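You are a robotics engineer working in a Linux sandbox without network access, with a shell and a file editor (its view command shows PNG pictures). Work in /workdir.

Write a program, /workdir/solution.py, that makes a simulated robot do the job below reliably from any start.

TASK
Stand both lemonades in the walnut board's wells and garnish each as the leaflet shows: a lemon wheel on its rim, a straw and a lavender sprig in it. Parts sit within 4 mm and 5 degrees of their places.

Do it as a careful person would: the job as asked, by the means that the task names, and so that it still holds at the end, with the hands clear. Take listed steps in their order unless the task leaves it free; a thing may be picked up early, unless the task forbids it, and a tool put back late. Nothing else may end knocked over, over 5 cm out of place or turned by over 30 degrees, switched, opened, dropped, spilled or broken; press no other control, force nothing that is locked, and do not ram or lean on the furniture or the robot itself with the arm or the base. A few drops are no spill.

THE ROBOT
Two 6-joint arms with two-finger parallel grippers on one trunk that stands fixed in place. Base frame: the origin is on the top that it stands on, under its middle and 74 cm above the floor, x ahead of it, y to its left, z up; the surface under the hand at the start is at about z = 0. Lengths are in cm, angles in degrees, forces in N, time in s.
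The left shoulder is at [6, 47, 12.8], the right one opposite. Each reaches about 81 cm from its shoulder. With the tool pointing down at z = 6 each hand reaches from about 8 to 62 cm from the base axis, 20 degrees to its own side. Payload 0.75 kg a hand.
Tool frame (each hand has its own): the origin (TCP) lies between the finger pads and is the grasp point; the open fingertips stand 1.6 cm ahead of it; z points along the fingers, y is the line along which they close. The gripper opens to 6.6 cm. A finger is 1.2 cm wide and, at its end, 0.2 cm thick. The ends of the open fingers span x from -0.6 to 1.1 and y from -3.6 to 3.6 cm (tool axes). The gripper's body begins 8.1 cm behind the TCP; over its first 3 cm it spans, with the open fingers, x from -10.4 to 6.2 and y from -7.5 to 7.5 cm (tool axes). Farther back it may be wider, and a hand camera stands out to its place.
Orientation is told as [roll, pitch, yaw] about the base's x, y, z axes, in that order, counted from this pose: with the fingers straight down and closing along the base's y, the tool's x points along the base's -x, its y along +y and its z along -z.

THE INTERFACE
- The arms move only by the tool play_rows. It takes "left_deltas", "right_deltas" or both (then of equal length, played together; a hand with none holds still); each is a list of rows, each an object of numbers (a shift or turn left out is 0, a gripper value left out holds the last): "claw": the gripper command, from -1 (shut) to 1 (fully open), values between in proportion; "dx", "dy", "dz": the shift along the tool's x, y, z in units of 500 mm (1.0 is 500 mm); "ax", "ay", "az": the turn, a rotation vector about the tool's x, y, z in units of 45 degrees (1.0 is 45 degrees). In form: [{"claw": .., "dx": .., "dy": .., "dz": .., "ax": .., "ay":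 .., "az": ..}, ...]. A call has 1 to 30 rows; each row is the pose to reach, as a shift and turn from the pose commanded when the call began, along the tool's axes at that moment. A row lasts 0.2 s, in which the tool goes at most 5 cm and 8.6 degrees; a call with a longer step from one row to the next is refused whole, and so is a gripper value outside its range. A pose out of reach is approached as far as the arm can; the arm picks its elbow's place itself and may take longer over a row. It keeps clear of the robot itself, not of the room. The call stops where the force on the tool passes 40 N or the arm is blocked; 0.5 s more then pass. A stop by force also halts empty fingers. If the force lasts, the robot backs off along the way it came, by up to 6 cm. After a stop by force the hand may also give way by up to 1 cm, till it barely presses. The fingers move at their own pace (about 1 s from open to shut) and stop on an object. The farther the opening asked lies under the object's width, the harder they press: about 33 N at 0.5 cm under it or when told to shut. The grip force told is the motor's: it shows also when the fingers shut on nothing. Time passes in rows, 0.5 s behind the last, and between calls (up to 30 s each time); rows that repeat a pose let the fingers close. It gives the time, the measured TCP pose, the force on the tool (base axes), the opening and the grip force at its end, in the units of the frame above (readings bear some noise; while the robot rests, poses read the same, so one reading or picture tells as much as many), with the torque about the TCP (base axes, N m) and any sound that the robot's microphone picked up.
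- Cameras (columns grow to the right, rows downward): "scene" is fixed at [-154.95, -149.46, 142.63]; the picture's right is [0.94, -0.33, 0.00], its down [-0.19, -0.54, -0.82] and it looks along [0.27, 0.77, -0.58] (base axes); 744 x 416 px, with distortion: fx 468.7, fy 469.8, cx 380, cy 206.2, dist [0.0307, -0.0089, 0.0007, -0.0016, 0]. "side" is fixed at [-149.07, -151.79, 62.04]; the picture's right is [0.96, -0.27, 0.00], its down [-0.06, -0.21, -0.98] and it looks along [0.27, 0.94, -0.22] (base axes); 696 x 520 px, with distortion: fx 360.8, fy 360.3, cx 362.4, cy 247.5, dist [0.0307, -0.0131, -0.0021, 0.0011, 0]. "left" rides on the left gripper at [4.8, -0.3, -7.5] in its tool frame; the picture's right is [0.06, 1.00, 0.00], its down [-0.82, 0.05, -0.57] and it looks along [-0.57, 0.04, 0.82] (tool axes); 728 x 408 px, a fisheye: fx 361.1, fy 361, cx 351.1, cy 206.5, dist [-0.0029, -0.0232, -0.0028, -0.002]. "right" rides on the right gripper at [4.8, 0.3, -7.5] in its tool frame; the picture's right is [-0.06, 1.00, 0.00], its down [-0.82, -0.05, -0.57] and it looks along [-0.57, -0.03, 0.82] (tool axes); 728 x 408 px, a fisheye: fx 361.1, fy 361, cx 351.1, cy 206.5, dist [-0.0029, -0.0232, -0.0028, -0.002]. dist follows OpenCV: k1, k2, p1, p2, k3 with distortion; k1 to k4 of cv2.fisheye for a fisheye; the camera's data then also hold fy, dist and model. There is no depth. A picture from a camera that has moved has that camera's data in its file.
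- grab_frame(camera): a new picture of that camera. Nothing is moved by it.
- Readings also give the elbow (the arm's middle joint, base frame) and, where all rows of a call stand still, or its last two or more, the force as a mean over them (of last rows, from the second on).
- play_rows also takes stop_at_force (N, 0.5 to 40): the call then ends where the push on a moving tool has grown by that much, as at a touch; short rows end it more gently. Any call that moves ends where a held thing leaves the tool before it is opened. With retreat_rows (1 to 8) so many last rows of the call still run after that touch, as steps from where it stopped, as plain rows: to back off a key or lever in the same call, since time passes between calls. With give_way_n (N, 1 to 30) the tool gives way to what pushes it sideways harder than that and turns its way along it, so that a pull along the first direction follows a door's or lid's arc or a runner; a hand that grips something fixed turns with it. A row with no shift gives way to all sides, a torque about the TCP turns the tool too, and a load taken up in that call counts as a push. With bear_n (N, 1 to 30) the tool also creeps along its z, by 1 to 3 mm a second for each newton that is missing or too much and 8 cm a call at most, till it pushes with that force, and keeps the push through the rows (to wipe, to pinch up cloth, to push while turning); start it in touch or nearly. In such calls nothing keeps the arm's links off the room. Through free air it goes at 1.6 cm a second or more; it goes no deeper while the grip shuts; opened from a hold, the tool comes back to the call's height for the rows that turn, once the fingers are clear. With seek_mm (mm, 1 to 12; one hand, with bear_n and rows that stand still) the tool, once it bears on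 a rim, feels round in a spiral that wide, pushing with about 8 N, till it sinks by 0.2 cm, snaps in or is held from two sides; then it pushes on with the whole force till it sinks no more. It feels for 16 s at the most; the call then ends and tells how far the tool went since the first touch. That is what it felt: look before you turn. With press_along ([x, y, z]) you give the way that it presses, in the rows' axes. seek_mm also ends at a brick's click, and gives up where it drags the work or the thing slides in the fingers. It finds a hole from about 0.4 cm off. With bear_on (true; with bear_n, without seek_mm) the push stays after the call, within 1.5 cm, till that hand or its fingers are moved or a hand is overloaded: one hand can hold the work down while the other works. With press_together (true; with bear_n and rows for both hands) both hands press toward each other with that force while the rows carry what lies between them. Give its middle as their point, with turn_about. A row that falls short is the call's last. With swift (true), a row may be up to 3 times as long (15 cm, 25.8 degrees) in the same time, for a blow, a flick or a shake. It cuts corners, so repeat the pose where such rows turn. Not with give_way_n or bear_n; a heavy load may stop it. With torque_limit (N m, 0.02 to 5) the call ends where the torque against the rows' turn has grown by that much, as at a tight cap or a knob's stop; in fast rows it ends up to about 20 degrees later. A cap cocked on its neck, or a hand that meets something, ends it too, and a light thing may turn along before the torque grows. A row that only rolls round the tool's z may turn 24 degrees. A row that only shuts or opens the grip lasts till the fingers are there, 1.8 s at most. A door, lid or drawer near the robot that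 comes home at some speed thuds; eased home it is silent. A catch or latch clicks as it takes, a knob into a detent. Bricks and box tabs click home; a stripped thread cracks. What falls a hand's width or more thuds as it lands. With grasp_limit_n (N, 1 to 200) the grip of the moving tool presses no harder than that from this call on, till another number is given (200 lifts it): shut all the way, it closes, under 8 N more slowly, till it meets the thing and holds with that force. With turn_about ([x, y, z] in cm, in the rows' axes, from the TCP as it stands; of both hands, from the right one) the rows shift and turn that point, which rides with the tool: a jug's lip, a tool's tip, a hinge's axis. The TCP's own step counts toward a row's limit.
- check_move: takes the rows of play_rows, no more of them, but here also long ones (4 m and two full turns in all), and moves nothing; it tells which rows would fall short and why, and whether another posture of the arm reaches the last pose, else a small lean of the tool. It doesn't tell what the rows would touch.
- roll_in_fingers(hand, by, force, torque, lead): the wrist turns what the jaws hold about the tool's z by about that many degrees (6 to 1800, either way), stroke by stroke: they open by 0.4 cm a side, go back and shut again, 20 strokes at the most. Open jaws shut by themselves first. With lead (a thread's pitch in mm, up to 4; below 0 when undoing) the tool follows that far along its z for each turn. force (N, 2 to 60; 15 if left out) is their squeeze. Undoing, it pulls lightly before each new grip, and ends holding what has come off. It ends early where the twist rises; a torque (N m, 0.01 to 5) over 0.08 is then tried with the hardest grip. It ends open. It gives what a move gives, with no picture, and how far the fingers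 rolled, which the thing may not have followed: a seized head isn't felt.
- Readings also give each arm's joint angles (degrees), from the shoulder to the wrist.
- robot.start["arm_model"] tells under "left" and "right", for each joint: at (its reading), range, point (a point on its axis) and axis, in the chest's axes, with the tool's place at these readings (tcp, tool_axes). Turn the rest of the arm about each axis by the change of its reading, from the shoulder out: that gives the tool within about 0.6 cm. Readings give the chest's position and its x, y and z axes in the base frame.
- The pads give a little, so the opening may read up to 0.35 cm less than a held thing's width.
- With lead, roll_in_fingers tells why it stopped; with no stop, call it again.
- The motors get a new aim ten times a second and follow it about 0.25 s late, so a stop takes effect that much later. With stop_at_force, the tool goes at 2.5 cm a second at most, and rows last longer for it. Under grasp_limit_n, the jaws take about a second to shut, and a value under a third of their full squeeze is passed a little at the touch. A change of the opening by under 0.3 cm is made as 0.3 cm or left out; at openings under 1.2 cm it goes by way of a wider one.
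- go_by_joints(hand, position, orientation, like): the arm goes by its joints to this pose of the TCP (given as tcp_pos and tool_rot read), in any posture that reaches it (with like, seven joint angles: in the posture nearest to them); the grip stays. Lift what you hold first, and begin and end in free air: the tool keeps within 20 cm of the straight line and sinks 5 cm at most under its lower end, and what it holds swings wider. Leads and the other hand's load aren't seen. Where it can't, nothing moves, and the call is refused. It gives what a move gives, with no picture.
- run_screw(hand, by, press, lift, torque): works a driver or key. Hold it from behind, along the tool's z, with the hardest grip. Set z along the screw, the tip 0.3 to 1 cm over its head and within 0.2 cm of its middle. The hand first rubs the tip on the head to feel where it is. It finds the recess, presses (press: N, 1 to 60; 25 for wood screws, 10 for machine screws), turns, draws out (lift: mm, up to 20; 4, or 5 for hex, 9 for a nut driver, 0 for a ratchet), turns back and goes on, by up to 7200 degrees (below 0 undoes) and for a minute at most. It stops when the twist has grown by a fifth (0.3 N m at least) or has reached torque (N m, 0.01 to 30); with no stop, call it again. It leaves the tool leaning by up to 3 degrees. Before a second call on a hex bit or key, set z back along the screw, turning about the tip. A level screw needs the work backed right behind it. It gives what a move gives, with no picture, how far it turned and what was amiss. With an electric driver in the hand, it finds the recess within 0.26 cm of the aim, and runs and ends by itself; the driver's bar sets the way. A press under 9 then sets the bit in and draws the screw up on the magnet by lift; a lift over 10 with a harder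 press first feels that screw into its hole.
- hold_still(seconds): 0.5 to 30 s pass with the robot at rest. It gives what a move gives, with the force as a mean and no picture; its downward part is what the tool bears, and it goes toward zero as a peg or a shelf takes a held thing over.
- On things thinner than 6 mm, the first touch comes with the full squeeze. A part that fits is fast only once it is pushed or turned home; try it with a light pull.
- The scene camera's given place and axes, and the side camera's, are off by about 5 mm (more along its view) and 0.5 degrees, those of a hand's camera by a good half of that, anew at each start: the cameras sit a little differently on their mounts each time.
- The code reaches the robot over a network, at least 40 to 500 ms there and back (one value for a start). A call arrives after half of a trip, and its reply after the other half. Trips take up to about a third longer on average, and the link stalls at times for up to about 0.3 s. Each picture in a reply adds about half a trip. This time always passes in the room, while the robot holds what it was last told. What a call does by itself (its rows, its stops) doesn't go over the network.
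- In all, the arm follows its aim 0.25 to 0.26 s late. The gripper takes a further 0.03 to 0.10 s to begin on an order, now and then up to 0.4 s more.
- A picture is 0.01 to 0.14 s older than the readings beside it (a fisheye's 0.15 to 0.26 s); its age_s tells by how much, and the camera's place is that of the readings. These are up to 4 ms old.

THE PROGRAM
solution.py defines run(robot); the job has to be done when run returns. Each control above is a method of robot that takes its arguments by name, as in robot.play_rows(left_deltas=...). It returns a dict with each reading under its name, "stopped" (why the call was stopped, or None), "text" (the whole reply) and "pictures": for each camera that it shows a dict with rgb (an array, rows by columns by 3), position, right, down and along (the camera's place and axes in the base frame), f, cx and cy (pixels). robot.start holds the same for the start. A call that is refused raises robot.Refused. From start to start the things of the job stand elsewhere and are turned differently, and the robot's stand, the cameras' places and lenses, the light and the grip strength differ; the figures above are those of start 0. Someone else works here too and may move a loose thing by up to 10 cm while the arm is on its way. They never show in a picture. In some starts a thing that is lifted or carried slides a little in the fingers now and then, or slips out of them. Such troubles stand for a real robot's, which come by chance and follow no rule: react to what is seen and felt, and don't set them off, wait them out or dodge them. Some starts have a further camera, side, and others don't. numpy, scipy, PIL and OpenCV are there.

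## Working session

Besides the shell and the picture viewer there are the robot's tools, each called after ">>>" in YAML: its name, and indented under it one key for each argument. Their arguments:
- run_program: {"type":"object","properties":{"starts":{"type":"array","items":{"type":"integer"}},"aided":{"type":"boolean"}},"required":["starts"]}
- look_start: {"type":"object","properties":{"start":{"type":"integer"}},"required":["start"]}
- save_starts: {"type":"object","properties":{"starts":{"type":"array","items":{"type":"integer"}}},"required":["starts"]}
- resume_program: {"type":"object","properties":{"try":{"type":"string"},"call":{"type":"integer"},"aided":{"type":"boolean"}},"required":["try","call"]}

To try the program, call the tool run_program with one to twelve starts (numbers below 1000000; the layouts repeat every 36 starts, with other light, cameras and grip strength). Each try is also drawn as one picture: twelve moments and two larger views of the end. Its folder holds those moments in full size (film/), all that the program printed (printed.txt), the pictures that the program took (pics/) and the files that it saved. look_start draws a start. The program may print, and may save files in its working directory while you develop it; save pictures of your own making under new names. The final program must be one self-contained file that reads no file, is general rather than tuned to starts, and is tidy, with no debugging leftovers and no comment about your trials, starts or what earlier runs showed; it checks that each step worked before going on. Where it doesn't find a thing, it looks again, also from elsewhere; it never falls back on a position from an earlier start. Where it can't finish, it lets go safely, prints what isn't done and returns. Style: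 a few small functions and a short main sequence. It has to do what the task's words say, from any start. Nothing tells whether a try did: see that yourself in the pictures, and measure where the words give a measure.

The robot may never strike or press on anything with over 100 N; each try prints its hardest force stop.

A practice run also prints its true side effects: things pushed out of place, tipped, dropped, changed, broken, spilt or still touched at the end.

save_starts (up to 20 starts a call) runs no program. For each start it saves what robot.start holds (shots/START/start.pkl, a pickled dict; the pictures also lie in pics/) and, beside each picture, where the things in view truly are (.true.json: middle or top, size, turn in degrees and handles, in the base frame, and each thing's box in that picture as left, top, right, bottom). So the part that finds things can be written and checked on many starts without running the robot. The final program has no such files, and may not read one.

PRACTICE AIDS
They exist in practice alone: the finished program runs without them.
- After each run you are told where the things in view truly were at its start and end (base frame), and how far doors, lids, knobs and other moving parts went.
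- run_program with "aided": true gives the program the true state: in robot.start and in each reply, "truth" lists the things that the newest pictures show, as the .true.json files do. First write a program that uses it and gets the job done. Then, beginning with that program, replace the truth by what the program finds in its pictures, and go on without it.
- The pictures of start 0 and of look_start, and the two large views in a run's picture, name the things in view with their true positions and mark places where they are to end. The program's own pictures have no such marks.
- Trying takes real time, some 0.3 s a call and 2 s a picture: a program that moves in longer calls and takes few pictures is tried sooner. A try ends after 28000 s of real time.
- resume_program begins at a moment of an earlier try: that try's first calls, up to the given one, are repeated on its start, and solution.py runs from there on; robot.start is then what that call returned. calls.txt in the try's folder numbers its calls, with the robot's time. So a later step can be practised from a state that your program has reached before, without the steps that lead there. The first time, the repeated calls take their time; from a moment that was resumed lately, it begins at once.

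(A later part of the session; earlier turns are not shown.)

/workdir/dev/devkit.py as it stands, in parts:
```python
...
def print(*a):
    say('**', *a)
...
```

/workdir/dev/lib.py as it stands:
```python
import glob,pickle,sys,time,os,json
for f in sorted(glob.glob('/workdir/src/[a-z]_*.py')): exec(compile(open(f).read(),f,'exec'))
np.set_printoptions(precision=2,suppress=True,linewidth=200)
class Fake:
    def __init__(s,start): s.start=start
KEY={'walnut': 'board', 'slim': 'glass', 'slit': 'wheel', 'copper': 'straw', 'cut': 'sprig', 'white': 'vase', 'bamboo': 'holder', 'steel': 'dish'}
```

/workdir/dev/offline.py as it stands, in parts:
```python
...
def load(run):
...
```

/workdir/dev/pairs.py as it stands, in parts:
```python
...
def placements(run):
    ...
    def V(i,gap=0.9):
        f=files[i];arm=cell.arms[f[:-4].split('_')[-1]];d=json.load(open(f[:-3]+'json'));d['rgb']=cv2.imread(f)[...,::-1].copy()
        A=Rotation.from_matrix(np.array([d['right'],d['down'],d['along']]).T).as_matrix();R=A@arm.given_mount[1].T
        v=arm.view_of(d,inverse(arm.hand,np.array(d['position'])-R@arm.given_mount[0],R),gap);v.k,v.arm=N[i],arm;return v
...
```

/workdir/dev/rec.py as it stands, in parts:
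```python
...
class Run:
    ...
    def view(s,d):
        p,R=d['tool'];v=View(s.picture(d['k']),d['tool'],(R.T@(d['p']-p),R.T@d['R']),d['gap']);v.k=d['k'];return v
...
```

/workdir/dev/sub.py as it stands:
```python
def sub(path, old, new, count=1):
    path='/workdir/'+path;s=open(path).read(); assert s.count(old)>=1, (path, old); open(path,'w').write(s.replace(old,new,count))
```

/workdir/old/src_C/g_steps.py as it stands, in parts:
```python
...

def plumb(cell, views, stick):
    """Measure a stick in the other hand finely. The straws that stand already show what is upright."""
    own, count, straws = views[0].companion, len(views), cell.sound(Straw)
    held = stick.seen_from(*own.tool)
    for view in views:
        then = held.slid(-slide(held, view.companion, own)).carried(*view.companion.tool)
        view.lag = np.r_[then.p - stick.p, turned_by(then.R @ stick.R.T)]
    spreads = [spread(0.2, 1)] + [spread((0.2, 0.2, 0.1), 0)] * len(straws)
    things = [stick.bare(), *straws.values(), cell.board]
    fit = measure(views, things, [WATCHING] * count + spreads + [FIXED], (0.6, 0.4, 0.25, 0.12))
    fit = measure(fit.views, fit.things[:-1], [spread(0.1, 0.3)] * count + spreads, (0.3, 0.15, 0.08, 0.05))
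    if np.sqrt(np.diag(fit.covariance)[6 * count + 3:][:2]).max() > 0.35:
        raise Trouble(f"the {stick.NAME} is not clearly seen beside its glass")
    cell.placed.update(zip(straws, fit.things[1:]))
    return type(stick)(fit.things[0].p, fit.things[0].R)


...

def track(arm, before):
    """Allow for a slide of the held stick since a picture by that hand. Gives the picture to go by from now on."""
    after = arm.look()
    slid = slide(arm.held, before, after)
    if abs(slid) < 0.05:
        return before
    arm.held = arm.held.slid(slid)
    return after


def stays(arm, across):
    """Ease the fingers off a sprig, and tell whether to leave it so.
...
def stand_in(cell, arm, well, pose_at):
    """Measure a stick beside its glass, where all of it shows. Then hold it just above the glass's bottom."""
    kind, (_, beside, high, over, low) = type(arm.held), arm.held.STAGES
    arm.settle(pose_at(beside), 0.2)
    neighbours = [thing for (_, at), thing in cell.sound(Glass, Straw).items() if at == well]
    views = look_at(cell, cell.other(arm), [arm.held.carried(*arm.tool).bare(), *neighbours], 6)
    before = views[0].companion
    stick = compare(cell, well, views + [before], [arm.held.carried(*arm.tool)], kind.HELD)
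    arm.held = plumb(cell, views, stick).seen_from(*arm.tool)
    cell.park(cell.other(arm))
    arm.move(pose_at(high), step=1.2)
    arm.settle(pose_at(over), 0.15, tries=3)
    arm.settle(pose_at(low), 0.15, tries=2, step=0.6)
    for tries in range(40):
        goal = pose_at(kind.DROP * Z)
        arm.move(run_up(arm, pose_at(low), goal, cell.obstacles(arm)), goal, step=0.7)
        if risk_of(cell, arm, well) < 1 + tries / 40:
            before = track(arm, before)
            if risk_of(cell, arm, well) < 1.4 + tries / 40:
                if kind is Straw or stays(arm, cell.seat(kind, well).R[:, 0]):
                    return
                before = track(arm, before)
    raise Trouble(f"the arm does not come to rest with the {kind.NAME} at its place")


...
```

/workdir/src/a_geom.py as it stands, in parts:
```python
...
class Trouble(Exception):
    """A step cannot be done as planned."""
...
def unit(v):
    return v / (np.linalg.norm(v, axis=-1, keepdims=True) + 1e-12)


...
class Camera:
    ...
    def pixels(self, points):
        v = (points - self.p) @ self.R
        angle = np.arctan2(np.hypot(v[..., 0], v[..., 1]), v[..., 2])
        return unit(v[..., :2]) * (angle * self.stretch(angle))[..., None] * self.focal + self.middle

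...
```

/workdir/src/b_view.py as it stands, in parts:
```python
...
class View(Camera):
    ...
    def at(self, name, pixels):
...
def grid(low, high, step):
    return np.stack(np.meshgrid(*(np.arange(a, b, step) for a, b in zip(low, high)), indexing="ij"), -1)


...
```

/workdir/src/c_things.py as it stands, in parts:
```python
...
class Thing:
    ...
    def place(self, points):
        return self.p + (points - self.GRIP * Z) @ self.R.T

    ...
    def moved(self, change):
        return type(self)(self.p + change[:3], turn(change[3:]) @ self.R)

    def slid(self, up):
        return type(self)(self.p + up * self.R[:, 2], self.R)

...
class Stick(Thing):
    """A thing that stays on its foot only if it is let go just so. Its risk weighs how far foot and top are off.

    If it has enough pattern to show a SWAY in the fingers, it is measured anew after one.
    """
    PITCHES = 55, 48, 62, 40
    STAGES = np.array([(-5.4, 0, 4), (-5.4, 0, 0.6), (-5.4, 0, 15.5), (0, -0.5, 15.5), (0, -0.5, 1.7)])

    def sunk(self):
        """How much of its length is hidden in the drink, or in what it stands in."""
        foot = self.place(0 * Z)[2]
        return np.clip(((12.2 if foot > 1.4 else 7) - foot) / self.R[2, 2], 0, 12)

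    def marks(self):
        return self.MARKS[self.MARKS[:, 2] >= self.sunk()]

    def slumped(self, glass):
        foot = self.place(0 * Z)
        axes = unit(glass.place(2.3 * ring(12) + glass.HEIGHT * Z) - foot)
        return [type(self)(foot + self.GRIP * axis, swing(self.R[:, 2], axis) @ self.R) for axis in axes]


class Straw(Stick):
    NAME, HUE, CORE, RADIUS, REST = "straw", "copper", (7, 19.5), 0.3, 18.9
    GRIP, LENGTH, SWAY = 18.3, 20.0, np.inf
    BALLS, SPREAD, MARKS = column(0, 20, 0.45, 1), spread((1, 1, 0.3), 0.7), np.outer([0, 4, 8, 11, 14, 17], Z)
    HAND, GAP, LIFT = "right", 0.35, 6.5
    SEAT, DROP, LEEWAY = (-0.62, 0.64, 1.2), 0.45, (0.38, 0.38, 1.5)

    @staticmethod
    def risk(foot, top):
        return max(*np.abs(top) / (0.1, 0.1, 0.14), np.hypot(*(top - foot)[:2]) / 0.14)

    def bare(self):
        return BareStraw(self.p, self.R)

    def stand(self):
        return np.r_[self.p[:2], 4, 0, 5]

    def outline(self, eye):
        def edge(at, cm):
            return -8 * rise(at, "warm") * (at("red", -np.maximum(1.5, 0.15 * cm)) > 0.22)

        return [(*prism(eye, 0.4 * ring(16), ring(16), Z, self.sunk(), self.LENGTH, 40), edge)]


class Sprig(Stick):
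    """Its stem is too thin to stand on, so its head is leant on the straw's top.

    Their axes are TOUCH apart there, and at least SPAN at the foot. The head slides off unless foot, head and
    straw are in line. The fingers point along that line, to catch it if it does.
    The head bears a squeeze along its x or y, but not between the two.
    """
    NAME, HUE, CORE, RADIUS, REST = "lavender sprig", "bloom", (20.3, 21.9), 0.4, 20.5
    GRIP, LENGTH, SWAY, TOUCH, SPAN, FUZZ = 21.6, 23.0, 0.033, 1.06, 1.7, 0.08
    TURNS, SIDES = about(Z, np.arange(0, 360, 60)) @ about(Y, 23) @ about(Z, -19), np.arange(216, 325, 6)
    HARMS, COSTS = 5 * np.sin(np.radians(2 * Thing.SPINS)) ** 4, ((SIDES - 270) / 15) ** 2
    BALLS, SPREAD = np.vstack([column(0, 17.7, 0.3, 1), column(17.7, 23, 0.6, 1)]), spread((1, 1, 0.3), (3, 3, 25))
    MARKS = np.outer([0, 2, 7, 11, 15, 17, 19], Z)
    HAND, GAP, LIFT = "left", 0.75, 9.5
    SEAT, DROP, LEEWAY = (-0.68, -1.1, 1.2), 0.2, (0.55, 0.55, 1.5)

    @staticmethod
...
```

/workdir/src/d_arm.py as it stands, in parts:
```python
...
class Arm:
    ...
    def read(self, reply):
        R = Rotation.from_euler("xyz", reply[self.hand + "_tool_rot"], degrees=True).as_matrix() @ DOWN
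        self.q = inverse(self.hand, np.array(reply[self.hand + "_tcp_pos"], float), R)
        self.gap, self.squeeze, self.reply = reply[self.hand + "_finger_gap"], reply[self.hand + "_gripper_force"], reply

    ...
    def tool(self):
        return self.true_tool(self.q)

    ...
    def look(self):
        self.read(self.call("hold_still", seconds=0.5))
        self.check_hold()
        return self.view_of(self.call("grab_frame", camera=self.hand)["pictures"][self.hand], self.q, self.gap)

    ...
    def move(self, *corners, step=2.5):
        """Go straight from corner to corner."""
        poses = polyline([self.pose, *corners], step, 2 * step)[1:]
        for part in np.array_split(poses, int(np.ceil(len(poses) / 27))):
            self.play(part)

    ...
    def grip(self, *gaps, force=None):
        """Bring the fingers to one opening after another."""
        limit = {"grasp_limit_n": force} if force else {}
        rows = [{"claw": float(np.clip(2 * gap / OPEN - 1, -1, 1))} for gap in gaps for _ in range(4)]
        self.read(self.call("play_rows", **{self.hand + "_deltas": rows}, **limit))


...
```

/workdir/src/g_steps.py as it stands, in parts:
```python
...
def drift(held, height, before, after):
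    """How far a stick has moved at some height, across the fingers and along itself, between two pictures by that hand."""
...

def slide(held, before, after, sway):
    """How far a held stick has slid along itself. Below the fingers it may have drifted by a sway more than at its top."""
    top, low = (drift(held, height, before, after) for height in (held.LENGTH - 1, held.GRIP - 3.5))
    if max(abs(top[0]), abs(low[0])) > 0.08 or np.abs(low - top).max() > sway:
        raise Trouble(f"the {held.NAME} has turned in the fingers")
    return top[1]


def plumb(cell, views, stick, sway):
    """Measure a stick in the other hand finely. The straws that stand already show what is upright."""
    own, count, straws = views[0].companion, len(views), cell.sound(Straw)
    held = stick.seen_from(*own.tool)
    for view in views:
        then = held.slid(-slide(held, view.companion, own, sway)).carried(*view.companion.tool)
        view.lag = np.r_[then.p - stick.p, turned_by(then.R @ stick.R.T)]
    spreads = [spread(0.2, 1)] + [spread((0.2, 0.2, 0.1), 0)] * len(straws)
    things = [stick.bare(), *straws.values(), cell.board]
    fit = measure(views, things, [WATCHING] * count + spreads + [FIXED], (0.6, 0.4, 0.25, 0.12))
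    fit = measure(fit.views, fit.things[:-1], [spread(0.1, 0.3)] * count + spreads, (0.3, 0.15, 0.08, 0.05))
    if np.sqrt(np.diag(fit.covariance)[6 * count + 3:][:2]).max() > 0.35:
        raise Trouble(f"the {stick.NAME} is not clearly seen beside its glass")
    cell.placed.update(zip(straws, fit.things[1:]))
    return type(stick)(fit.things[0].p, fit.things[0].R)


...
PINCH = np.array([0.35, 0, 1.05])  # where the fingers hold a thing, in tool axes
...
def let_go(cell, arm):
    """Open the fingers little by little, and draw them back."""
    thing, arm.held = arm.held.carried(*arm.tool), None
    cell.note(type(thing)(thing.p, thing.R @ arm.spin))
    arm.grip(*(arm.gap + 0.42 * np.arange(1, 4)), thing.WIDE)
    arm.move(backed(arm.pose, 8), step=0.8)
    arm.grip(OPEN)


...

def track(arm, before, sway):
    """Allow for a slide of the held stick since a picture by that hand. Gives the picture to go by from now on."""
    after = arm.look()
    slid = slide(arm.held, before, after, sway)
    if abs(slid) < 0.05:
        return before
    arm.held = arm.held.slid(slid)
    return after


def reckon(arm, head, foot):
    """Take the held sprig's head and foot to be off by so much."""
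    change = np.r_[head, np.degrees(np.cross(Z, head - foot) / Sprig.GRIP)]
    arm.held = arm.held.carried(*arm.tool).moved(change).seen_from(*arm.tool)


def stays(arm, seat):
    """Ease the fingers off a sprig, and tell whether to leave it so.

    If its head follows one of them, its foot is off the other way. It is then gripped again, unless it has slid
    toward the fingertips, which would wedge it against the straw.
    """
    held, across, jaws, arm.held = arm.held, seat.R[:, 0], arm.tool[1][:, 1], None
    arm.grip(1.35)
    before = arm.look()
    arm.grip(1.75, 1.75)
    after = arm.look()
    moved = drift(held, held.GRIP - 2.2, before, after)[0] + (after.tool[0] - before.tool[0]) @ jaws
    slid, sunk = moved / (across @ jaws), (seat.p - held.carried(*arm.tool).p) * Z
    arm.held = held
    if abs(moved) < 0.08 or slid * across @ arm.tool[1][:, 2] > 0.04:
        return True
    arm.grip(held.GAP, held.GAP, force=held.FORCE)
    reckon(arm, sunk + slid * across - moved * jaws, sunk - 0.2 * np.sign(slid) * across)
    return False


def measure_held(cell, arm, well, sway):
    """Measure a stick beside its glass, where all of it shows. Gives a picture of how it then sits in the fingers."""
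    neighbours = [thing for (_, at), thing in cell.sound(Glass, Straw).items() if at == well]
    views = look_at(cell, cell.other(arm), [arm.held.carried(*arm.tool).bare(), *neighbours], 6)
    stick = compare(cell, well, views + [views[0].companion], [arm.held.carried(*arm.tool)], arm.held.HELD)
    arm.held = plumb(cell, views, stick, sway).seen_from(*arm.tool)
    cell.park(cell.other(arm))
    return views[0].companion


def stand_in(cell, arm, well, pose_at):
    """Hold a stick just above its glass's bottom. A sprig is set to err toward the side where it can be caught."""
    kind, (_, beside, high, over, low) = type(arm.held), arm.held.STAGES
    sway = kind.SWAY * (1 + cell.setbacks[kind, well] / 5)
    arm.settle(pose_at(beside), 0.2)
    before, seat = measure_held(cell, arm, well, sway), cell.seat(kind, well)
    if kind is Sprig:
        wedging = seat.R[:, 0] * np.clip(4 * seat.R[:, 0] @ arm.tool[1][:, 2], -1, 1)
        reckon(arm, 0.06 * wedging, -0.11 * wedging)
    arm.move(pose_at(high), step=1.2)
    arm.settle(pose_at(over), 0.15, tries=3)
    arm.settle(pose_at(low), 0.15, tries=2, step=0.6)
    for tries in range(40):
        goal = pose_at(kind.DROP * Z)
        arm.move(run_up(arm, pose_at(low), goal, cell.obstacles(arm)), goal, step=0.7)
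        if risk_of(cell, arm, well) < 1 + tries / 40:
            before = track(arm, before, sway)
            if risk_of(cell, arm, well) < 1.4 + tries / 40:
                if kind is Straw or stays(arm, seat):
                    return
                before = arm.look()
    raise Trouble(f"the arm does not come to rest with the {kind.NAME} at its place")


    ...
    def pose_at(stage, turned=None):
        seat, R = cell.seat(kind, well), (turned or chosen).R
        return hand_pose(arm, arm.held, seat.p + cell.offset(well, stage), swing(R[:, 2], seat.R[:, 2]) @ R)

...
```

```bash
cd /workdir && cat > /tmp/t9.py <<'E'
import sys;sys.argv=sys.argv[:1]
exec(open('/workdir/dev/pairs.py').read())
cells=grid((-1.5,15.5),(1.5,24.5),0.01)
D=[]
for d in sorted(glob.glob('/workdir/runs/093*'))+sorted(glob.glob('/workdir/runs/085*')):
    run=d.split('/')[-1];V,N,out=placements(run)
    for a,rest in out:
        A,B=V(a),V(rest[0])
        R=B.tool[1];fw=unit(R[:,2]*[1,1,0]);held=Sprig(PINCH,R.T@np.array([fw,np.cross(Z,fw),Z]).T)
        pts=held.place(np.outer(np.linspace(18.5,22,12),Z));bl=A.at('bloom',A.pixels(A.tool[0]+pts@A.tool[1].T)).mean()
        if bl<0.08 or N[a]<700: continue
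        P=held.place(cells[...,1:]*Z)+cells[...,:1]*Y
        def maps(v):
            px=v.pixels(v.tool[0]+P@v.tool[1].T);return {n:np.float16(v.at(n,px)) for n in('light','red','yellow')}
        D.append((run[9:]+A.arm.hand[0]+str(N[a]),[maps(v) for v in (A,B,V(a-4),V(a-8),V(a-10))]))
pickle.dump(D,open('/tmp/heads.pkl','wb'))
E
python3 /tmp/t9.py; ls -la /tmp/heads.pkl
cat > /tmp/t10.py <<'E'
import pickle,cv2,numpy as np
np.set_printoptions(precision=1,suppress=True,linewidth=220)
D=pickle.load(open('/tmp/heads.pkl','rb'))
def bloom(m):
    r,y=np.float32(m['red']),np.float32(m['yellow']);return np.clip(.5+np.min([r+.05,.32-r,y+1,-.15-y],0)/.1,0,1)
F=dict(hue=bloom,yellow=lambda m:np.minimum(np.float32(m['yellow']),0),
  blue=lambda m:np.maximum(-np.float32(m['yellow']),0)*np.exp(np.float32(m['light'])),
  huelight=lambda m:bloom(m)*np.float32(m['light']-2), ysoft=lambda m:np.clip(-np.float32(m['yellow']),0.05,.4))
def dr(a,b,z,half=120):
    c=int((z-15.5)*100);old=a[40:-40,c-half:c+half];new=b[:,c-half-40:c+half+40]
    m=cv2.matchTemplate(np.ascontiguousarray(new),np.ascontiguousarray(old),cv2.TM_CCOEFF_NORMED);return np.array(np.unravel_index(np.argmax(m),m.shape))-40
ev=['68l838','68l1207','43l966','38l998','38l887','64l999','66l1066','63l716']
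for name,f in F.items():
    I=[(n,[f(m) for m in ms]) for n,ms in D]
    W={z:np.array([[dr(ms[0],x,z) for x in ms[1:]] for n,ms in I]) for z in (22,21.2,20.5,18.1)}
    e=np.array([n in ev or n=='65l830' for n,_ in I]);k=[[n for n,_ in I].index(x) for x in ev]
    for z in (22,21.2,20.5):
        G=W[18.1]-W[z]
        print(name,z,'still sd',G[~e,1:].reshape(-1,2).std(0),'max',abs(G[~e,1:]).max((0,1)),'carry',G[~e,0].mean(0),G[~e,0].std(0),'max',abs(G[~e,0]).max(0),'events lat',G[k,0,0],'ax',G[k,0,1])
E
python3 /tmp/t10.py
```

```text
-rw-r--r-- 1 agent agent 405037910 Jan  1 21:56 /tmp/heads.pkl
hue 22 still sd [0.5 1.3] max [2 5] carry [ 0.3 -0.4] [0.9 1.4] max [3 4] events lat [2 6 2 0 1 2 0 1] ax [ 6 -8 -5 -8 -3  4  0 -2]
hue 21.2 still sd [0.5 0.9] max [2 4] carry [ 0.2 -0.5] [0.9 1.2] max [2 4] events lat [2 4 1 0 0 1 0 2] ax [ 6 -8 -5 -8 -3  4  0 -1]
hue 20.5 still sd [0.5 0.9] max [2 4] carry [ 0.1 -0.4] [0.8 1.2] max [2 4] events lat [ 1  3  1  0  0  1 -1  1] ax [ 5 -6 -5 -6 -3  3  1 -2]
yellow 22 still sd [0.6 1.2] max [2 5] carry [ 0.6 -0.2] [0.9 1.2] max [3 3] events lat [3 5 2 1 1 2 0 1] ax [  9  -8  -4 -10  -5   5   1  -2]
yellow 21.2 still sd [0.5 0.9] max [2 4] carry [ 0.5 -0.2] [0.9 0.9] max [2 2] events lat [2 4 2 1 1 1 0 2] ax [ 8 -8 -4 -9 -4  5  1 -1]
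yellow 20.5 still sd [0.5 0.9] max [2 4] carry [ 0.4 -0.4] [0.9 0.8] max [2 2] events lat [2 3 1 1 0 1 0 1] ax [ 6 -7 -4 -7 -4  4  0 -2]
blue 22 still sd [0.5 1. ] max [2 6] carry [ 0.1 -0.3] [0.7 1.2] max [2 3] events lat [1 5 2 0 0 1 0 1] ax [ 7 -8 -4 -9 -6  5  1 -2]
blue 21.2 still sd [0.4 0.8] max [2 4] carry [ 0.  -0.2] [0.8 1.2] max [2 3] events lat [1 3 1 0 0 0 0 1] ax [  7  -7  -4 -10  -5   5   1  -2]
blue 20.5 still sd [0.4 0.7] max [2 3] carry [ 0.  -0.4] [0.8 1.1] max [2 3] events lat [1 2 1 0 0 0 0 1] ax [ 6 -6 -4 -7 -5  5  0 -2]
huelight 22 still sd [0.5 1.4] max [2 6] carry [ 0.3 -0.5] [0.8 1.5] max [2 4] events lat [2 6 1 0 0 2 1 1] ax [ 7 -8 -5 -7 -4  5  1 -2]
huelight 21.2 still sd [0.4 1. ] max [1 4] carry [ 0.2 -0.5] [0.9 1.3] max [2 5] events lat [1 3 0 1 0 1 1 1] ax [ 6 -7 -5 -7 -4  4  0 -1]
huelight 20.5 still sd [0.4 0.9] max [1 4] carry [ 0.2 -0.5] [0.7 1.2] max [2 4] events lat [1 3 0 1 0 1 0 1] ax [ 5 -6 -5 -5 -4  4  1 -2]
ysoft 22 still sd [0.7 1.3] max [2 5] carry [ 0.6 -0.5] [0.9 1.5] max [2 5] events lat [3 5 2 1 2 2 0 2] ax [ 7 -8 -5 -8 -3  5  1 -1]
ysoft 21.2 still sd [0.6 0.9] max [2 4] carry [ 0.6 -0.4] [0.9 1.3] max [2 4] events lat [2 4 1 1 1 1 0 2] ax [ 6 -8 -5 -8 -3  5  1 -1]
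ysoft 20.5 still sd [0.5 0.8] max [2 3] carry [ 0.4 -0.6] [0.9 1.1] max [2 3] events lat [2 3 1 1 1 1 0 1] ax [ 5 -6 -5 -5 -3  4  0 -2]
```

```bash
cd /workdir && rm /tmp/heads.pkl; python3 - <<'E'
import sys
sys.path.insert(0,'dev')
from sub import sub
g='src/g_steps.py'
s=open(g).read()
a=s.index('def slide(');b=s.index('def plumb(')
s=s[:a]+'''def crept(held, before, after):
    """How a stick sits in the fingers in one picture by that hand, given how it sits in another.

    It may slide along itself and swing about the grip. A swing toward the camera shows as a drift down its lower part.
    """
    top, low = (drift(held, height, before, after) for height in held.WATCHED)
    if max(abs(top[0]), abs(low[0])) > 0.08:
        raise Trouble(f"the {held.NAME} has turned in the fingers")
    aside, up = (low - top) * (np.abs(low - top) > held.BLUR)
    ray, axis = held.place(held.WATCHED[1] * Z) - (before.p - before.tool[0]) @ before.tool[1], held.R[:, 2]
    swung = np.cross(aside * Y - up * ray / (ray @ axis), axis) / (held.GRIP - held.WATCHED[1])
    return held.moved(np.r_[top[1] * axis, np.degrees(swung)])


'''+s[b:]
a=s.index('def track(');b=s.index('def reckon(')
s=s[:a]+s[b:]
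open(g,'w').write(s)
sub(g,'def plumb(cell, views, stick, sway):','def plumb(cell, views, stick):')
sub(g,'held.slid(-slide(held, view.companion, own, sway)).carried','crept(held, own, view.companion).carried')
sub(g,'def measure_held(cell, arm, well, sway):','def measure_held(cell, arm, well):')
sub(g,'plumb(cell, views, stick, sway).seen','plumb(cell, views, stick).seen')
sub(g,'''    sway = kind.SWAY * (1 + cell.setbacks[kind, well] / 5)
''','')
sub(g,'measure_held(cell, arm, well, sway), cell','measure_held(cell, arm, well), cell')
sub(g,'''    arm.move(pose_at(high), step=1.2)
''','''    held = arm.held
    arm.move(pose_at(high), step=1.2)
''')
sub(g,'before = track(arm, before, sway)','arm.held = crept(held, before, arm.look())')
sub(g,'''                before = arm.look()
    raise''','''                held, before = arm.held, arm.look()
    raise''')
c='src/c_things.py'
sub(c,'GRIP, LENGTH, SWAY = 18.3, 20.0, np.inf','GRIP, LENGTH, WATCHED, BLUR = 18.3, 20.0, (19, 14.8), np.inf')
sub(c,'GRIP, LENGTH, SWAY, TOUCH, SPAN, FUZZ = 21.6, 23.0, 0.033, 1.06, 1.7, 0.08','GRIP, LENGTH, WATCHED, BLUR = 21.6, 23.0, (21.2, 18.1), 0.033\n    TOUCH, SPAN, FUZZ = 1.06, 1.7, 0.08')
sub(c,'If it has enough pattern to show a SWAY in the fingers, it is measured anew after one.','In the fingers it is WATCHED at two heights; by how much more it drifts at one of them shows only beyond some BLUR.')
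E
sed -n '/^def reckon/,/^def place/p' src/g_steps.py
cat > /tmp/t11.py <<'E'
import sys;sys.argv=sys.argv[:1]
exec(open('/workdir/dev/pairs.py').read())
for run in ('093_start68','093_start43','085_start38'):
    V,N,out=placements(run)
    for a,rest in out:
        A,B=V(a),V(rest[0])
        R=B.tool[1];fw=unit(R[:,2]*[1,1,0]);M=np.array([fw,np.cross(Z,fw),Z]);held=Sprig(PINCH,R.T@M.T)
        pts=held.place(np.outer(np.linspace(18.5,22,12),Z));bl=A.at('bloom',A.pixels(A.tool[0]+pts@A.tool[1].T)).mean()
        if N[a]<600: continue
        if bl<0.08: held=Straw(held.p,held.R)
        try: new=crept(held,A,B)
        except Trouble as t: print(run,N[a],t);continue
        print(run,N[a],held.NAME,'foot moved (fw,left,up)',M@R@(new.place(0*Z)-held.place(0*Z)),'jaws left',M[1]@R[:,1])
E
python3 /tmp/t11.py
```

```text
def reckon(arm, head, foot):
    """Take the held sprig's head and foot to be off by so much."""
    change = np.r_[head, np.degrees(np.cross(Z, head - foot) / Sprig.GRIP)]
    arm.held = arm.held.carried(*arm.tool).moved(change).seen_from(*arm.tool)


def stays(arm, seat):
    """Ease the fingers off a sprig, and tell whether to leave it so.

    If its head follows one of them, its foot is off the other way. It is then gripped again, unless it has slid
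    toward the fingertips, which would wedge it against the straw.
    """
    held, across, jaws, arm.held = arm.held, seat.R[:, 0], arm.tool[1][:, 1], None
    arm.grip(1.35)
    before = arm.look()
    arm.grip(1.75, 1.75)
    after = arm.look()
    moved = drift(held, held.GRIP - 2.2, before, after)[0] + (after.tool[0] - before.tool[0]) @ jaws
    slid, sunk = moved / (across @ jaws), (seat.p - held.carried(*arm.tool).p) * Z
    arm.held = held
    if abs(moved) < 0.08 or slid * across @ arm.tool[1][:, 2] > 0.04:
        return True
    arm.grip(held.GAP, held.GAP, force=held.FORCE)
    reckon(arm, sunk + slid * across - moved * jaws, sunk - 0.2 * np.sign(slid) * across)
    return False


def measure_held(cell, arm, well):
    """Measure a stick beside its glass, where all of it shows. Gives a picture of how it then sits in the fingers."""
    neighbours = [thing for (_, at), thing in cell.sound(Glass, Straw).items() if at == well]
    views = look_at(cell, cell.other(arm), [arm.held.carried(*arm.tool).bare(), *neighbours], 6)
    stick = compare(cell, well, views + [views[0].companion], [arm.held.carried(*arm.tool)], arm.held.HELD)
    arm.held = plumb(cell, views, stick).seen_from(*arm.tool)
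    cell.park(cell.other(arm))
    return views[0].companion


def stand_in(cell, arm, well, pose_at):
    """Hold a stick just above its glass's bottom. A sprig is set to err toward the side where it can be caught."""
    kind, (_, beside, high, over, low) = type(arm.held), arm.held.STAGES
    arm.settle(pose_at(beside), 0.2)
    before, seat = measure_held(cell, arm, well), cell.seat(kind, well)
    if kind is Sprig:
        wedging = seat.R[:, 0] * np.clip(4 * seat.R[:, 0] @ arm.tool[1][:, 2], -1, 1)
        reckon(arm, 0.06 * wedging, -0.11 * wedging)
    held = arm.held
    arm.move(pose_at(high), step=1.2)
    arm.settle(pose_at(over), 0.15, tries=3)
    arm.settle(pose_at(low), 0.15, tries=2, step=0.6)
    for tries in range(40):
        goal = pose_at(kind.DROP * Z)
        arm.move(run_up(arm, pose_at(low), goal, cell.obstacles(arm)), goal, step=0.7)
        if risk_of(cell, arm, well) < 1 + tries / 40:
            arm.held = crept(held, before, arm.look())
            if risk_of(cell, arm, well) < 1.4 + tries / 40:
                if kind is Straw or stays(arm, seat):
                    return
                held, before = arm.held, arm.look()
    raise Trouble(f"the arm does not come to rest with the {kind.NAME} at its place")


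def place(cell, arm, well):
093_start68 638 straw foot moved (fw,left,up) [0. 0. 0.] jaws left 0.999572313577302
093_start68 740 straw foot moved (fw,left,up) [-0.   -0.   -0.76] jaws left 0.9998327848788596
093_start68 838 lavender sprig foot moved (fw,left,up) [ 0.54  0.03 -0.09] jaws left 0.9999991986668465
093_start68 1025 straw foot moved (fw,left,up) [-0.   -0.   -0.02] jaws left 0.9996437989279595
093_start68 1207 lavender sprig foot moved (fw,left,up) [-1.03  0.2  -0.1 ] jaws left 0.9999049707466913
093_start43 651 straw foot moved (fw,left,up) [-0.   -0.   -0.03] jaws left 0.9997491418065891
093_start43 749 straw foot moved (fw,left,up) [0. 0. 0.] jaws left 0.9999685413126191
093_start43 866 straw foot moved (fw,left,up) [ 0.   -0.   -0.01] jaws left 0.9999938067528401
093_start43 966 lavender sprig foot moved (fw,left,up) [-0.61 -0.01 -0.01] jaws left 0.9984858431427956
093_start43 1112 lavender sprig foot moved (fw,left,up) [ 0.   -0.   -0.01] jaws left 0.9996016675202797
093_start43 1217 lavender sprig foot moved (fw,left,up) [ 0.   -0.   -0.01] jaws left 0.9977916998357915
085_start38 601 the straw has turned in the fingers
085_start38 691 straw foot moved (fw,left,up) [-0.   -0.   -0.02] jaws left 0.9980550732200528
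085_start38 887 lavender sprig foot moved (fw,left,up) [ 0.   -0.   -0.14] jaws left 0.9999661746638551
085_start38 998 lavender sprig foot moved (fw,left,up) [-0.87 -0.01 -0.17] jaws left 0.9997063244440041
```

```bash
cd /workdir && python3 - <<'E'
import sys
sys.path.insert(0,'dev')
from sub import sub
g='src/g_steps.py'
sub(g,'''def reckon(arm, head, foot):''','''def track(arm, before):
    """Allow for how the held stick has crept since a picture by that hand. Gives the picture to go by from now on."""
    after = arm.look()
    held = crept(arm.held, before, after)
    if np.abs(held.place(0 * Z) - arm.held.place(0 * Z)).max() < 0.05:
        return before
    arm.held = held
    return after


def reckon(arm, head, foot):''')
sub(g,'''    held = arm.held
    arm.move(pose_at(high), step=1.2)
''','''    arm.move(pose_at(high), step=1.2)
''')
sub(g,'arm.held = crept(held, before, arm.look())','before = track(arm, before)')
sub(g,'held, before = arm.held, arm.look()','before = arm.look()')
E
cat dev/smoke.py | head -80; grep -n "slide" dev/devkit.py
```

```text
"""Kinematic dry run with perfect sight: tests the planning on the saved layouts."""
exec(open('/workdir/dev/lib.py').read())
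import traceback
class Kin:
    class Refused(Exception): pass
    def __init__(s,start):
        s.start=start;s.r={k:v for k,v in start.items()};s.r['text']='';s.r['stopped']=None;s.t=0;s.calls=0;s.pics=0
    def tool(s,h): return np.array(s.r[h+'_tcp_pos'],float),Rotation.from_euler('xyz',s.r[h+'_tool_rot'],degrees=True).as_matrix()@DOWN
    def check_move(s,**k): return {'text':''}
    def hold_still(s,seconds): s.t+=seconds;s.calls+=1;return dict(s.r)
    def grab_frame(s,camera):
        s.pics+=1;s.calls+=1;a=s.cell.arms[camera];p,R=s.tool(camera);A=R@a.given_mount[1]
        return dict(s.r,pictures={camera:dict(s.start['pictures'][camera],position=p+R@a.given_mount[0],right=A[:,0],down=A[:,1],along=A[:,2])})
    def play_rows(s,left_deltas=None,right_deltas=None,grasp_limit_n=None,**kw):
        h='left' if left_deltas else 'right';rows=left_deltas or right_deltas;p,R=s.tool(h);s.calls+=1;s.t+=.2*len(rows)+.5
        assert 1<=len(rows)<=30,len(rows)
        D=np.array([[r.get(k,0) for k in('dx','dy','dz','ax','ay','az')] for r in [{}]+rows]);Rs=turn(45*D[:,3:])
        st=np.linalg.norm(np.diff(50*D[:,:3],axis=0),axis=1).max();tu=np.linalg.norm(turned_by(np.swapaxes(Rs[:-1],1,2)@Rs[1:]),axis=1).max()
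        assert st<=5 and tu<=8.6,(st,tu)
        if 'claw' in rows[-1]:
            g=(rows[-1]['claw']+1)*3.3;s.r[h+'_finger_gap']=g+.2*bool(grasp_limit_n);s.r[h+"_gripper_force"]=min(grasp_limit_n or 0,20)
            return dict(s.r)
        p,R=p+R@D[-1,:3]*50,R@Rs[-1]
        q=inverse(h,p,R);e,w=forward(h,q)[2:]
        q[1]+=.02*np.linalg.norm((w-shoulder(h))[:2])*0;q0=s.cell.arms[h].q
        def droop(q):
            e,w=forward(h,q)[2:];return np.array([0,.02*np.linalg.norm((w-shoulder(h))[:2]),.017*np.linalg.norm((w-e)[:2]),0,0,0])
        # rows count from the last command
        a=s.cell.arms[h];c=a.q+FRICTION*a.slack-droop(a.q);p,R=forward(h,c)[:2]
        q=inverse(h,p+R@D[-1,:3]*50,R@Rs[-1]);q=q+droop(q+droop(q));p,R=forward(h,q)[:2]
        s.r[h+'_tcp_pos']=p;s.r[h+'_tool_rot']=Rotation.from_matrix(R@DOWN).as_euler('xyz',degrees=True)
        return dict(s.r)
Cell0=Cell
def true_things(n):
    T={}
    for c in('scene','side','left','right'):
        f=f'/workdir/shots/{n}/pics/000_{c}.true.json'
        if os.path.exists(f):
            for t in json.load(open(f))['things']: T[t['name'],tuple(t['centre'])]=t
    out=[];board=None
    for t in T.values():
        k=KEY.get(t['name'].split()[0]);c=np.array(t['centre']);R=about(Z,t['yaw'])@about(Y,t['tilt'])
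        if k=='board': board=Board(c*[1,1,0],about(Z,wrap(t['yaw'],90,180)))
        for kind,name,m in((Glass,'glass',7.5),(Wheel,'wheel',0),(Straw,'straw',10),(Sprig,'sprig',11.5)):
            if k==name: out.append(kind(c+(kind.GRIP-m)*R[:,2],R))
    return board,out
def smoke(n,verbose=False):
    G=globals();G['Cell']=Cell0;rob=Kin(pickle.load(open(f'/workdir/shots/{n}/start.pkl','rb')));cell=rob.cell=Cell(rob);board,things=true_things(n);notes=[]
    def ready(cell):
        cell.board=board;cell.stock=list(things);cell.stands=[t.stand()[None] for t in things]
        for arm in cell.arms.values(): cell.park(arm)
    def share(views,t): return [round(float(v.shows(v.pixels(t.place(t.MARKS))).mean()),1) for v in views]
    def sight(views,thing,prior): return thing
    def compare(cell,well,views,guesses,prior):
        t=guesses[0];d=[unit((v.p-t.p)*[1,1,0]) for v in views[:2]];a=angle_between(*d)
        s=f'{t.NAME[:6]} w{well} z{t.p[2]:.1f} apart {a:.0f} dist {[int(np.linalg.norm(v.p-t.p)) for v in views[:2]]} elev {[int(90-angle_between(v.p-t.p,Z)) for v in views[:2]]} {share(views[:2],t)}'
        if verbose: print('   ',s)
        elif a<35 or a>150: notes.append(s)
        return t
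    G.update(get_ready=ready,sight=sight,compare=compare,survey=lambda *a:None,plumb=lambda cell,views,stick:stick,slide=lambda *a:0,drift=lambda *a:(0,0),search=lambda *a:notes.append('SEARCH'),print=lambda *a,**k:__builtins__.print(*a,**k))
    t0=time.process_time()
    G['Cell']=lambda robot:cell
    try: run(rob)
    except Exception: notes.append(traceback.format_exc()[-500:])
    print(n,f'placed {len(cell.placed)} ok {sum(cell.verdicts.values())} setbacks {sum(cell.setbacks.values())} t {rob.t:.0f} calls {rob.calls} pics {rob.pics} cpu {time.process_time()-t0:.0f}',*notes,sep=' | ',flush=True)
if __name__=='__main__':
    for n in sys.argv[1:]: smoke(int(n),len(sys.argv)==2)
83:slide = _spied('slide', slide, after=lambda r, held, a, b: (r is None or abs(r) > .02) and say('  slide', r, 'pics', a.picture['k'], b.picture['k']))
```

```bash
cd /workdir; ls; ls dev old; cat dev/mk.sh; cat dev/smoke.py; sed -n 70,100p dev/devkit.py; wc -l src/*.py
```

```text
__pycache__
dev
old
pics
runs
shots
solution.py
src
start0
dev:
b5.sh
ba_fit.py
ba_lens.py
ba_match.py
bench.py
bench2.py
bench3.py
bench4.py
bench5.py
bn.sh
cache.py
data.py
devkit.py
events.py
ex_body.py
ex_fric.py
grips.py
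heads.py
judge.py
lab1.py
lab10.py
lab11.py
lab2.py
lab3.py
lab4.py
lab5.py
lab6.py
lab7.py
lab8.py
lab9.py
lib.py
mk.sh
mklab.py
mkrel.py
offline.py
pairs.py
r93.txt
rec.py
sheet.py
signed.py
smoke.py
story.py
strip.py
sub.py
t_alpha.py
t_alpha2.py
t_alpha3.py
t_body.py
t_body2.py
t_body3.py
t_body4.py
t_body5.py
t_cmp.py
t_dirs.py
t_falls.py
t_grasp.py
t_head.py
t_insp.py
t_lean.py
t_play.py
t_rel.py
t_rel2.py
t_sep.py
t_sep2.py
t_side.py
t_side2.py
t_station.py
t_survey.py
tol.py
tools_layout.py
zoomw.py

old:
a_geom.py
b_view.py
c_arm.py
d_plan.py
dev
e_cell.py
final_A.py
final_B.py
final_C.py
src_0300
src_0714
src_0900
src_1315
src_1430
src_1900
src_2100
src_2300
src_B
src_C
#!/bin/bash
# usage: mk.sh [final | lab.py try call]  -> solution.py, with the dev kit unless final
cd /workdir
if [ "$1" = final ]; then cat src/[a-z]_*.py > solution.py; else cat src/[a-z]_*.py ${1:+dev/$1} dev/devkit.py > solution.py; fi
if [ -n "$2" ]; then echo "SNAP = $(grep "^($3," runs/$2/snaps.txt | tail -1)" >> solution.py; fi
python3 -m py_compile solution.py
"""Kinematic dry run with perfect sight: tests the planning on the saved layouts."""
exec(open('/workdir/dev/lib.py').read())
import traceback
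class Kin:
    class Refused(Exception): pass
    def __init__(s,start):
        s.start=start;s.r={k:v for k,v in start.items()};s.r['text']='';s.r['stopped']=None;s.t=0;s.calls=0;s.pics=0
    def tool(s,h): return np.array(s.r[h+'_tcp_pos'],float),Rotation.from_euler('xyz',s.r[h+'_tool_rot'],degrees=True).as_matrix()@DOWN
    def check_move(s,**k): return {'text':''}
    def hold_still(s,seconds): s.t+=seconds;s.calls+=1;return dict(s.r)
    def grab_frame(s,camera):
        s.pics+=1;s.calls+=1;a=s.cell.arms[camera];p,R=s.tool(camera);A=R@a.given_mount[1]
        return dict(s.r,pictures={camera:dict(s.start['pictures'][camera],position=p+R@a.given_mount[0],right=A[:,0],down=A[:,1],along=A[:,2])})
    def play_rows(s,left_deltas=None,right_deltas=None,grasp_limit_n=None,**kw):
        h='left' if left_deltas else 'right';rows=left_deltas or right_deltas;p,R=s.tool(h);s.calls+=1;s.t+=.2*len(rows)+.5
        assert 1<=len(rows)<=30,len(rows)
        D=np.array([[r.get(k,0) for k in('dx','dy','dz','ax','ay','az')] for r in [{}]+rows]);Rs=turn(45*D[:,3:])
        st=np.linalg.norm(np.diff(50*D[:,:3],axis=0),axis=1).max();tu=np.linalg.norm(turned_by(np.swapaxes(Rs[:-1],1,2)@Rs[1:]),axis=1).max()
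        assert st<=5 and tu<=8.6,(st,tu)
        if 'claw' in rows[-1]:
            g=(rows[-1]['claw']+1)*3.3;s.r[h+'_finger_gap']=g+.2*bool(grasp_limit_n);s.r[h+"_gripper_force"]=min(grasp_limit_n or 0,20)
            return dict(s.r)
        p,R=p+R@D[-1,:3]*50,R@Rs[-1]
        q=inverse(h,p,R);e,w=forward(h,q)[2:]
        q[1]+=.02*np.linalg.norm((w-shoulder(h))[:2])*0;q0=s.cell.arms[h].q
        def droop(q):
            e,w=forward(h,q)[2:];return np.array([0,.02*np.linalg.norm((w-shoulder(h))[:2]),.017*np.linalg.norm((w-e)[:2]),0,0,0])
        # rows count from the last command
        a=s.cell.arms[h];c=a.q+FRICTION*a.slack-droop(a.q);p,R=forward(h,c)[:2]
        q=inverse(h,p+R@D[-1,:3]*50,R@Rs[-1]);q=q+droop(q+droop(q));p,R=forward(h,q)[:2]
        s.r[h+'_tcp_pos']=p;s.r[h+'_tool_rot']=Rotation.from_matrix(R@DOWN).as_euler('xyz',degrees=True)
        return dict(s.r)
Cell0=Cell
def true_things(n):
    T={}
    for c in('scene','side','left','right'):
        f=f'/workdir/shots/{n}/pics/000_{c}.true.json'
        if os.path.exists(f):
            for t in json.load(open(f))['things']: T[t['name'],tuple(t['centre'])]=t
    out=[];board=None
    for t in T.values():
        k=KEY.get(t['name'].split()[0]);c=np.array(t['centre']);R=about(Z,t['yaw'])@about(Y,t['tilt'])
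        if k=='board': board=Board(c*[1,1,0],about(Z,wrap(t['yaw'],90,180)))
        for kind,name,m in((Glass,'glass',7.5),(Wheel,'wheel',0),(Straw,'straw',10),(Sprig,'sprig',11.5)):
            if k==name: out.append(kind(c+(kind.GRIP-m)*R[:,2],R))
    return board,out
def smoke(n,verbose=False):
    G=globals();G['Cell']=Cell0;rob=Kin(pickle.load(open(f'/workdir/shots/{n}/start.pkl','rb')));cell=rob.cell=Cell(rob);board,things=true_things(n);notes=[]
    def ready(cell):
        cell.board=board;cell.stock=list(things);cell.stands=[t.stand()[None] for t in things]
        for arm in cell.arms.values(): cell.park(arm)
    def share(views,t): return [round(float(v.shows(v.pixels(t.place(t.MARKS))).mean()),1) for v in views]
    def sight(views,thing,prior): return thing
    def compare(cell,well,views,guesses,prior):
        t=guesses[0];d=[unit((v.p-t.p)*[1,1,0]) for v in views[:2]];a=angle_between(*d)
        s=f'{t.NAME[:6]} w{well} z{t.p[2]:.1f} apart {a:.0f} dist {[int(np.linalg.norm(v.p-t.p)) for v in views[:2]]} elev {[int(90-angle_between(v.p-t.p,Z)) for v in views[:2]]} {share(views[:2],t)}'
        if verbose: print('   ',s)
        elif a<35 or a>150: notes.append(s)
        return t
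    G.update(get_ready=ready,sight=sight,compare=compare,survey=lambda *a:None,plumb=lambda cell,views,stick:stick,slide=lambda *a:0,drift=lambda *a:(0,0),search=lambda *a:notes.append('SEARCH'),print=lambda *a,**k:__builtins__.print(*a,**k))
    t0=time.process_time()
    G['Cell']=lambda robot:cell
    try: run(rob)
    except Exception: notes.append(traceback.format_exc()[-500:])
    print(n,f'placed {len(cell.placed)} ok {sum(cell.verdicts.values())} setbacks {sum(cell.setbacks.values())} t {rob.t:.0f} calls {rob.calls} pics {rob.pics} cpu {time.process_time()-t0:.0f}',*notes,sep=' | ',flush=True)
if __name__=='__main__':
    for n in sys.argv[1:]: smoke(int(n),len(sys.argv)==2)
    for t in cell.stock:
        say('  stock', vs_truth(t, [SimpleNamespace(picture=p) for p in PICS if any(KEY.get(x['name'].split()[0]) == type(t).__name__ for x in p['truth'] or [])][-3:]))
    CTX['ready'] = dict(call=CTX.get('n'), board=_td(cell.board), stock=[_td(t) for t in cell.stock], cal={h: (a.calibration, a.mount, a.given_mount) for h, a in cell.arms.items()})
sight = _spied('sight', sight, after=_report('sight'))
compare = _spied('compare', compare, after=_report('compare'))
get_ready = _spied('ready', get_ready, after=_stock)
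advance = _spied("advance", advance, before=lambda cell, kind, well: (snap(cell), say("ADVANCE", kind.__name__, well, {k.__name__[:3] + str(w): int(v) for (k, w), v in cell.verdicts.items() if not v})))
for _n in ('pick', 'place', 'put_back', 'inspect', 'search', 'find_board', 'survey', 'recover'):
    globals()[_n] = _spied(_n, globals()[_n], before=lambda *a, _n=_n, **k: say(' ' + _n.upper()))
def _plumb(r, cell, views, stick):
    fit = CTX['fit']; REC.append(dict(CTX['last'], raw=[_vd(v) for v in views], own=[_vd(v.companion) for v in views], stick=_td(stick), board=_td(cell.board), lags=[v.lag for v in views])); sd = np.sqrt(np.diag(fit.covariance))[6 * len(fit.views) + 2:][:3]
    say(f'  plumb #{len(REC) - 1}', vs_truth(r, views) if r else '', 'coarse', np.degrees(stick.R[:2, 2]), 'fine', np.degrees(fit.things[0].R[:2, 2]), 'sd', sd, 'q', '/'.join('%d:%d' % x for x in zip(fit.hits[:, 0], fit.shown[:, 0])), fit.hits[:, 1:].T.tolist())
plumb = _spied('plumb', plumb, after=_plumb)
slide = _spied('slide', slide, after=lambda r, held, a, b: (r is None or abs(r) > .02) and say('  slide', r, 'pics', a.picture['k'], b.picture['k']))
in_place = _spied('in_place', in_place, after=lambda r, cell, t, w: say('  in_place', type(t).__name__, w, 'YES' if r else 'NO', (t.place(t.marks().mean(0)) - cell.seat(type(t), w).place(t.marks().mean(0))) @ cell.board.R))
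def _truth_of(t, k):
    T = [x for x in PICS[k]['truth'] or [] if KEY.get(x['name'].split()[0]) == type(t).__name__]; g = gauge()
    if not T or not g: return ''
    m = t.place(MID[type(t).__name__] * Z); x = min(T, key=lambda x: np.linalg.norm(g[1] @ x['centre'] + g[2] - m))
    return f"believed-true {m - g[1] @ x['centre'] - g[2]} true z {x['centre'][2]} tilt {x['tilt']}"
def _release(cell, arm):
    t = arm.held.carried(*arm.tool); REC.append(dict(tag='release', views=[], thing=_td(t), k=len(PICS) - 1, q=arm.q, tool=arm.tool, hand=arm.hand, call=CTX['n'], placed={(k.__name__, w): _td(x) for (k, w), x in cell.placed.items()}, gap=arm.gap, N=arm.reply[arm.hand + '_gripper_force'], bias=CTX.get('bias')))
    say('  RELEASE', type(t).__name__, arm.hand, 'lean', np.degrees(t.R[:2, 2]), _truth_of(t, -1))
risk_of = _spied('risk', risk_of, after=lambda r, *a: CTX.setdefault('risks', []).append(round(float(r), 1)))
stand_in = _spied('stand_in', stand_in, before=lambda *a: CTX.update(risks=[]), after=lambda *a: say('  risks', CTX['risks']))
def _drift(r, held, h, a, b):
    if abs(h - held.GRIP + 2.2) < .01:
        y = unit(a.tool[1][:, 1] * [1, 1, 0]); t = held.carried(*b.tool); REC.append(dict(tag='drift', views=[_vd(a), _vd(b)], held=_td(held), call=CTX['n'], gauge=gauge(), placed={(k.__name__, w): _td(x) for (k, w), x in CTX['cell'].placed.items()}))
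        say('  BALANCE', r, 'moved %.2f' % (r[0] + (b.tool[0] - a.tool[0]) @ y), 'gaps', a.gap, b.gap, 'pics', a.picture['k'], b.picture['k'], _truth_of(t, -2), '|', _truth_of(t, -1))
drift = _spied('drift', drift, after=_drift)
let_go = _spied('let_go', let_go, before=_release)
  172 src/a_geom.py
  172 src/b_view.py
  353 src/c_things.py
  211 src/d_arm.py
  137 src/e_plan.py
  210 src/f_cell.py
  386 src/g_steps.py
   86 src/z_main.py
 1727 total
```

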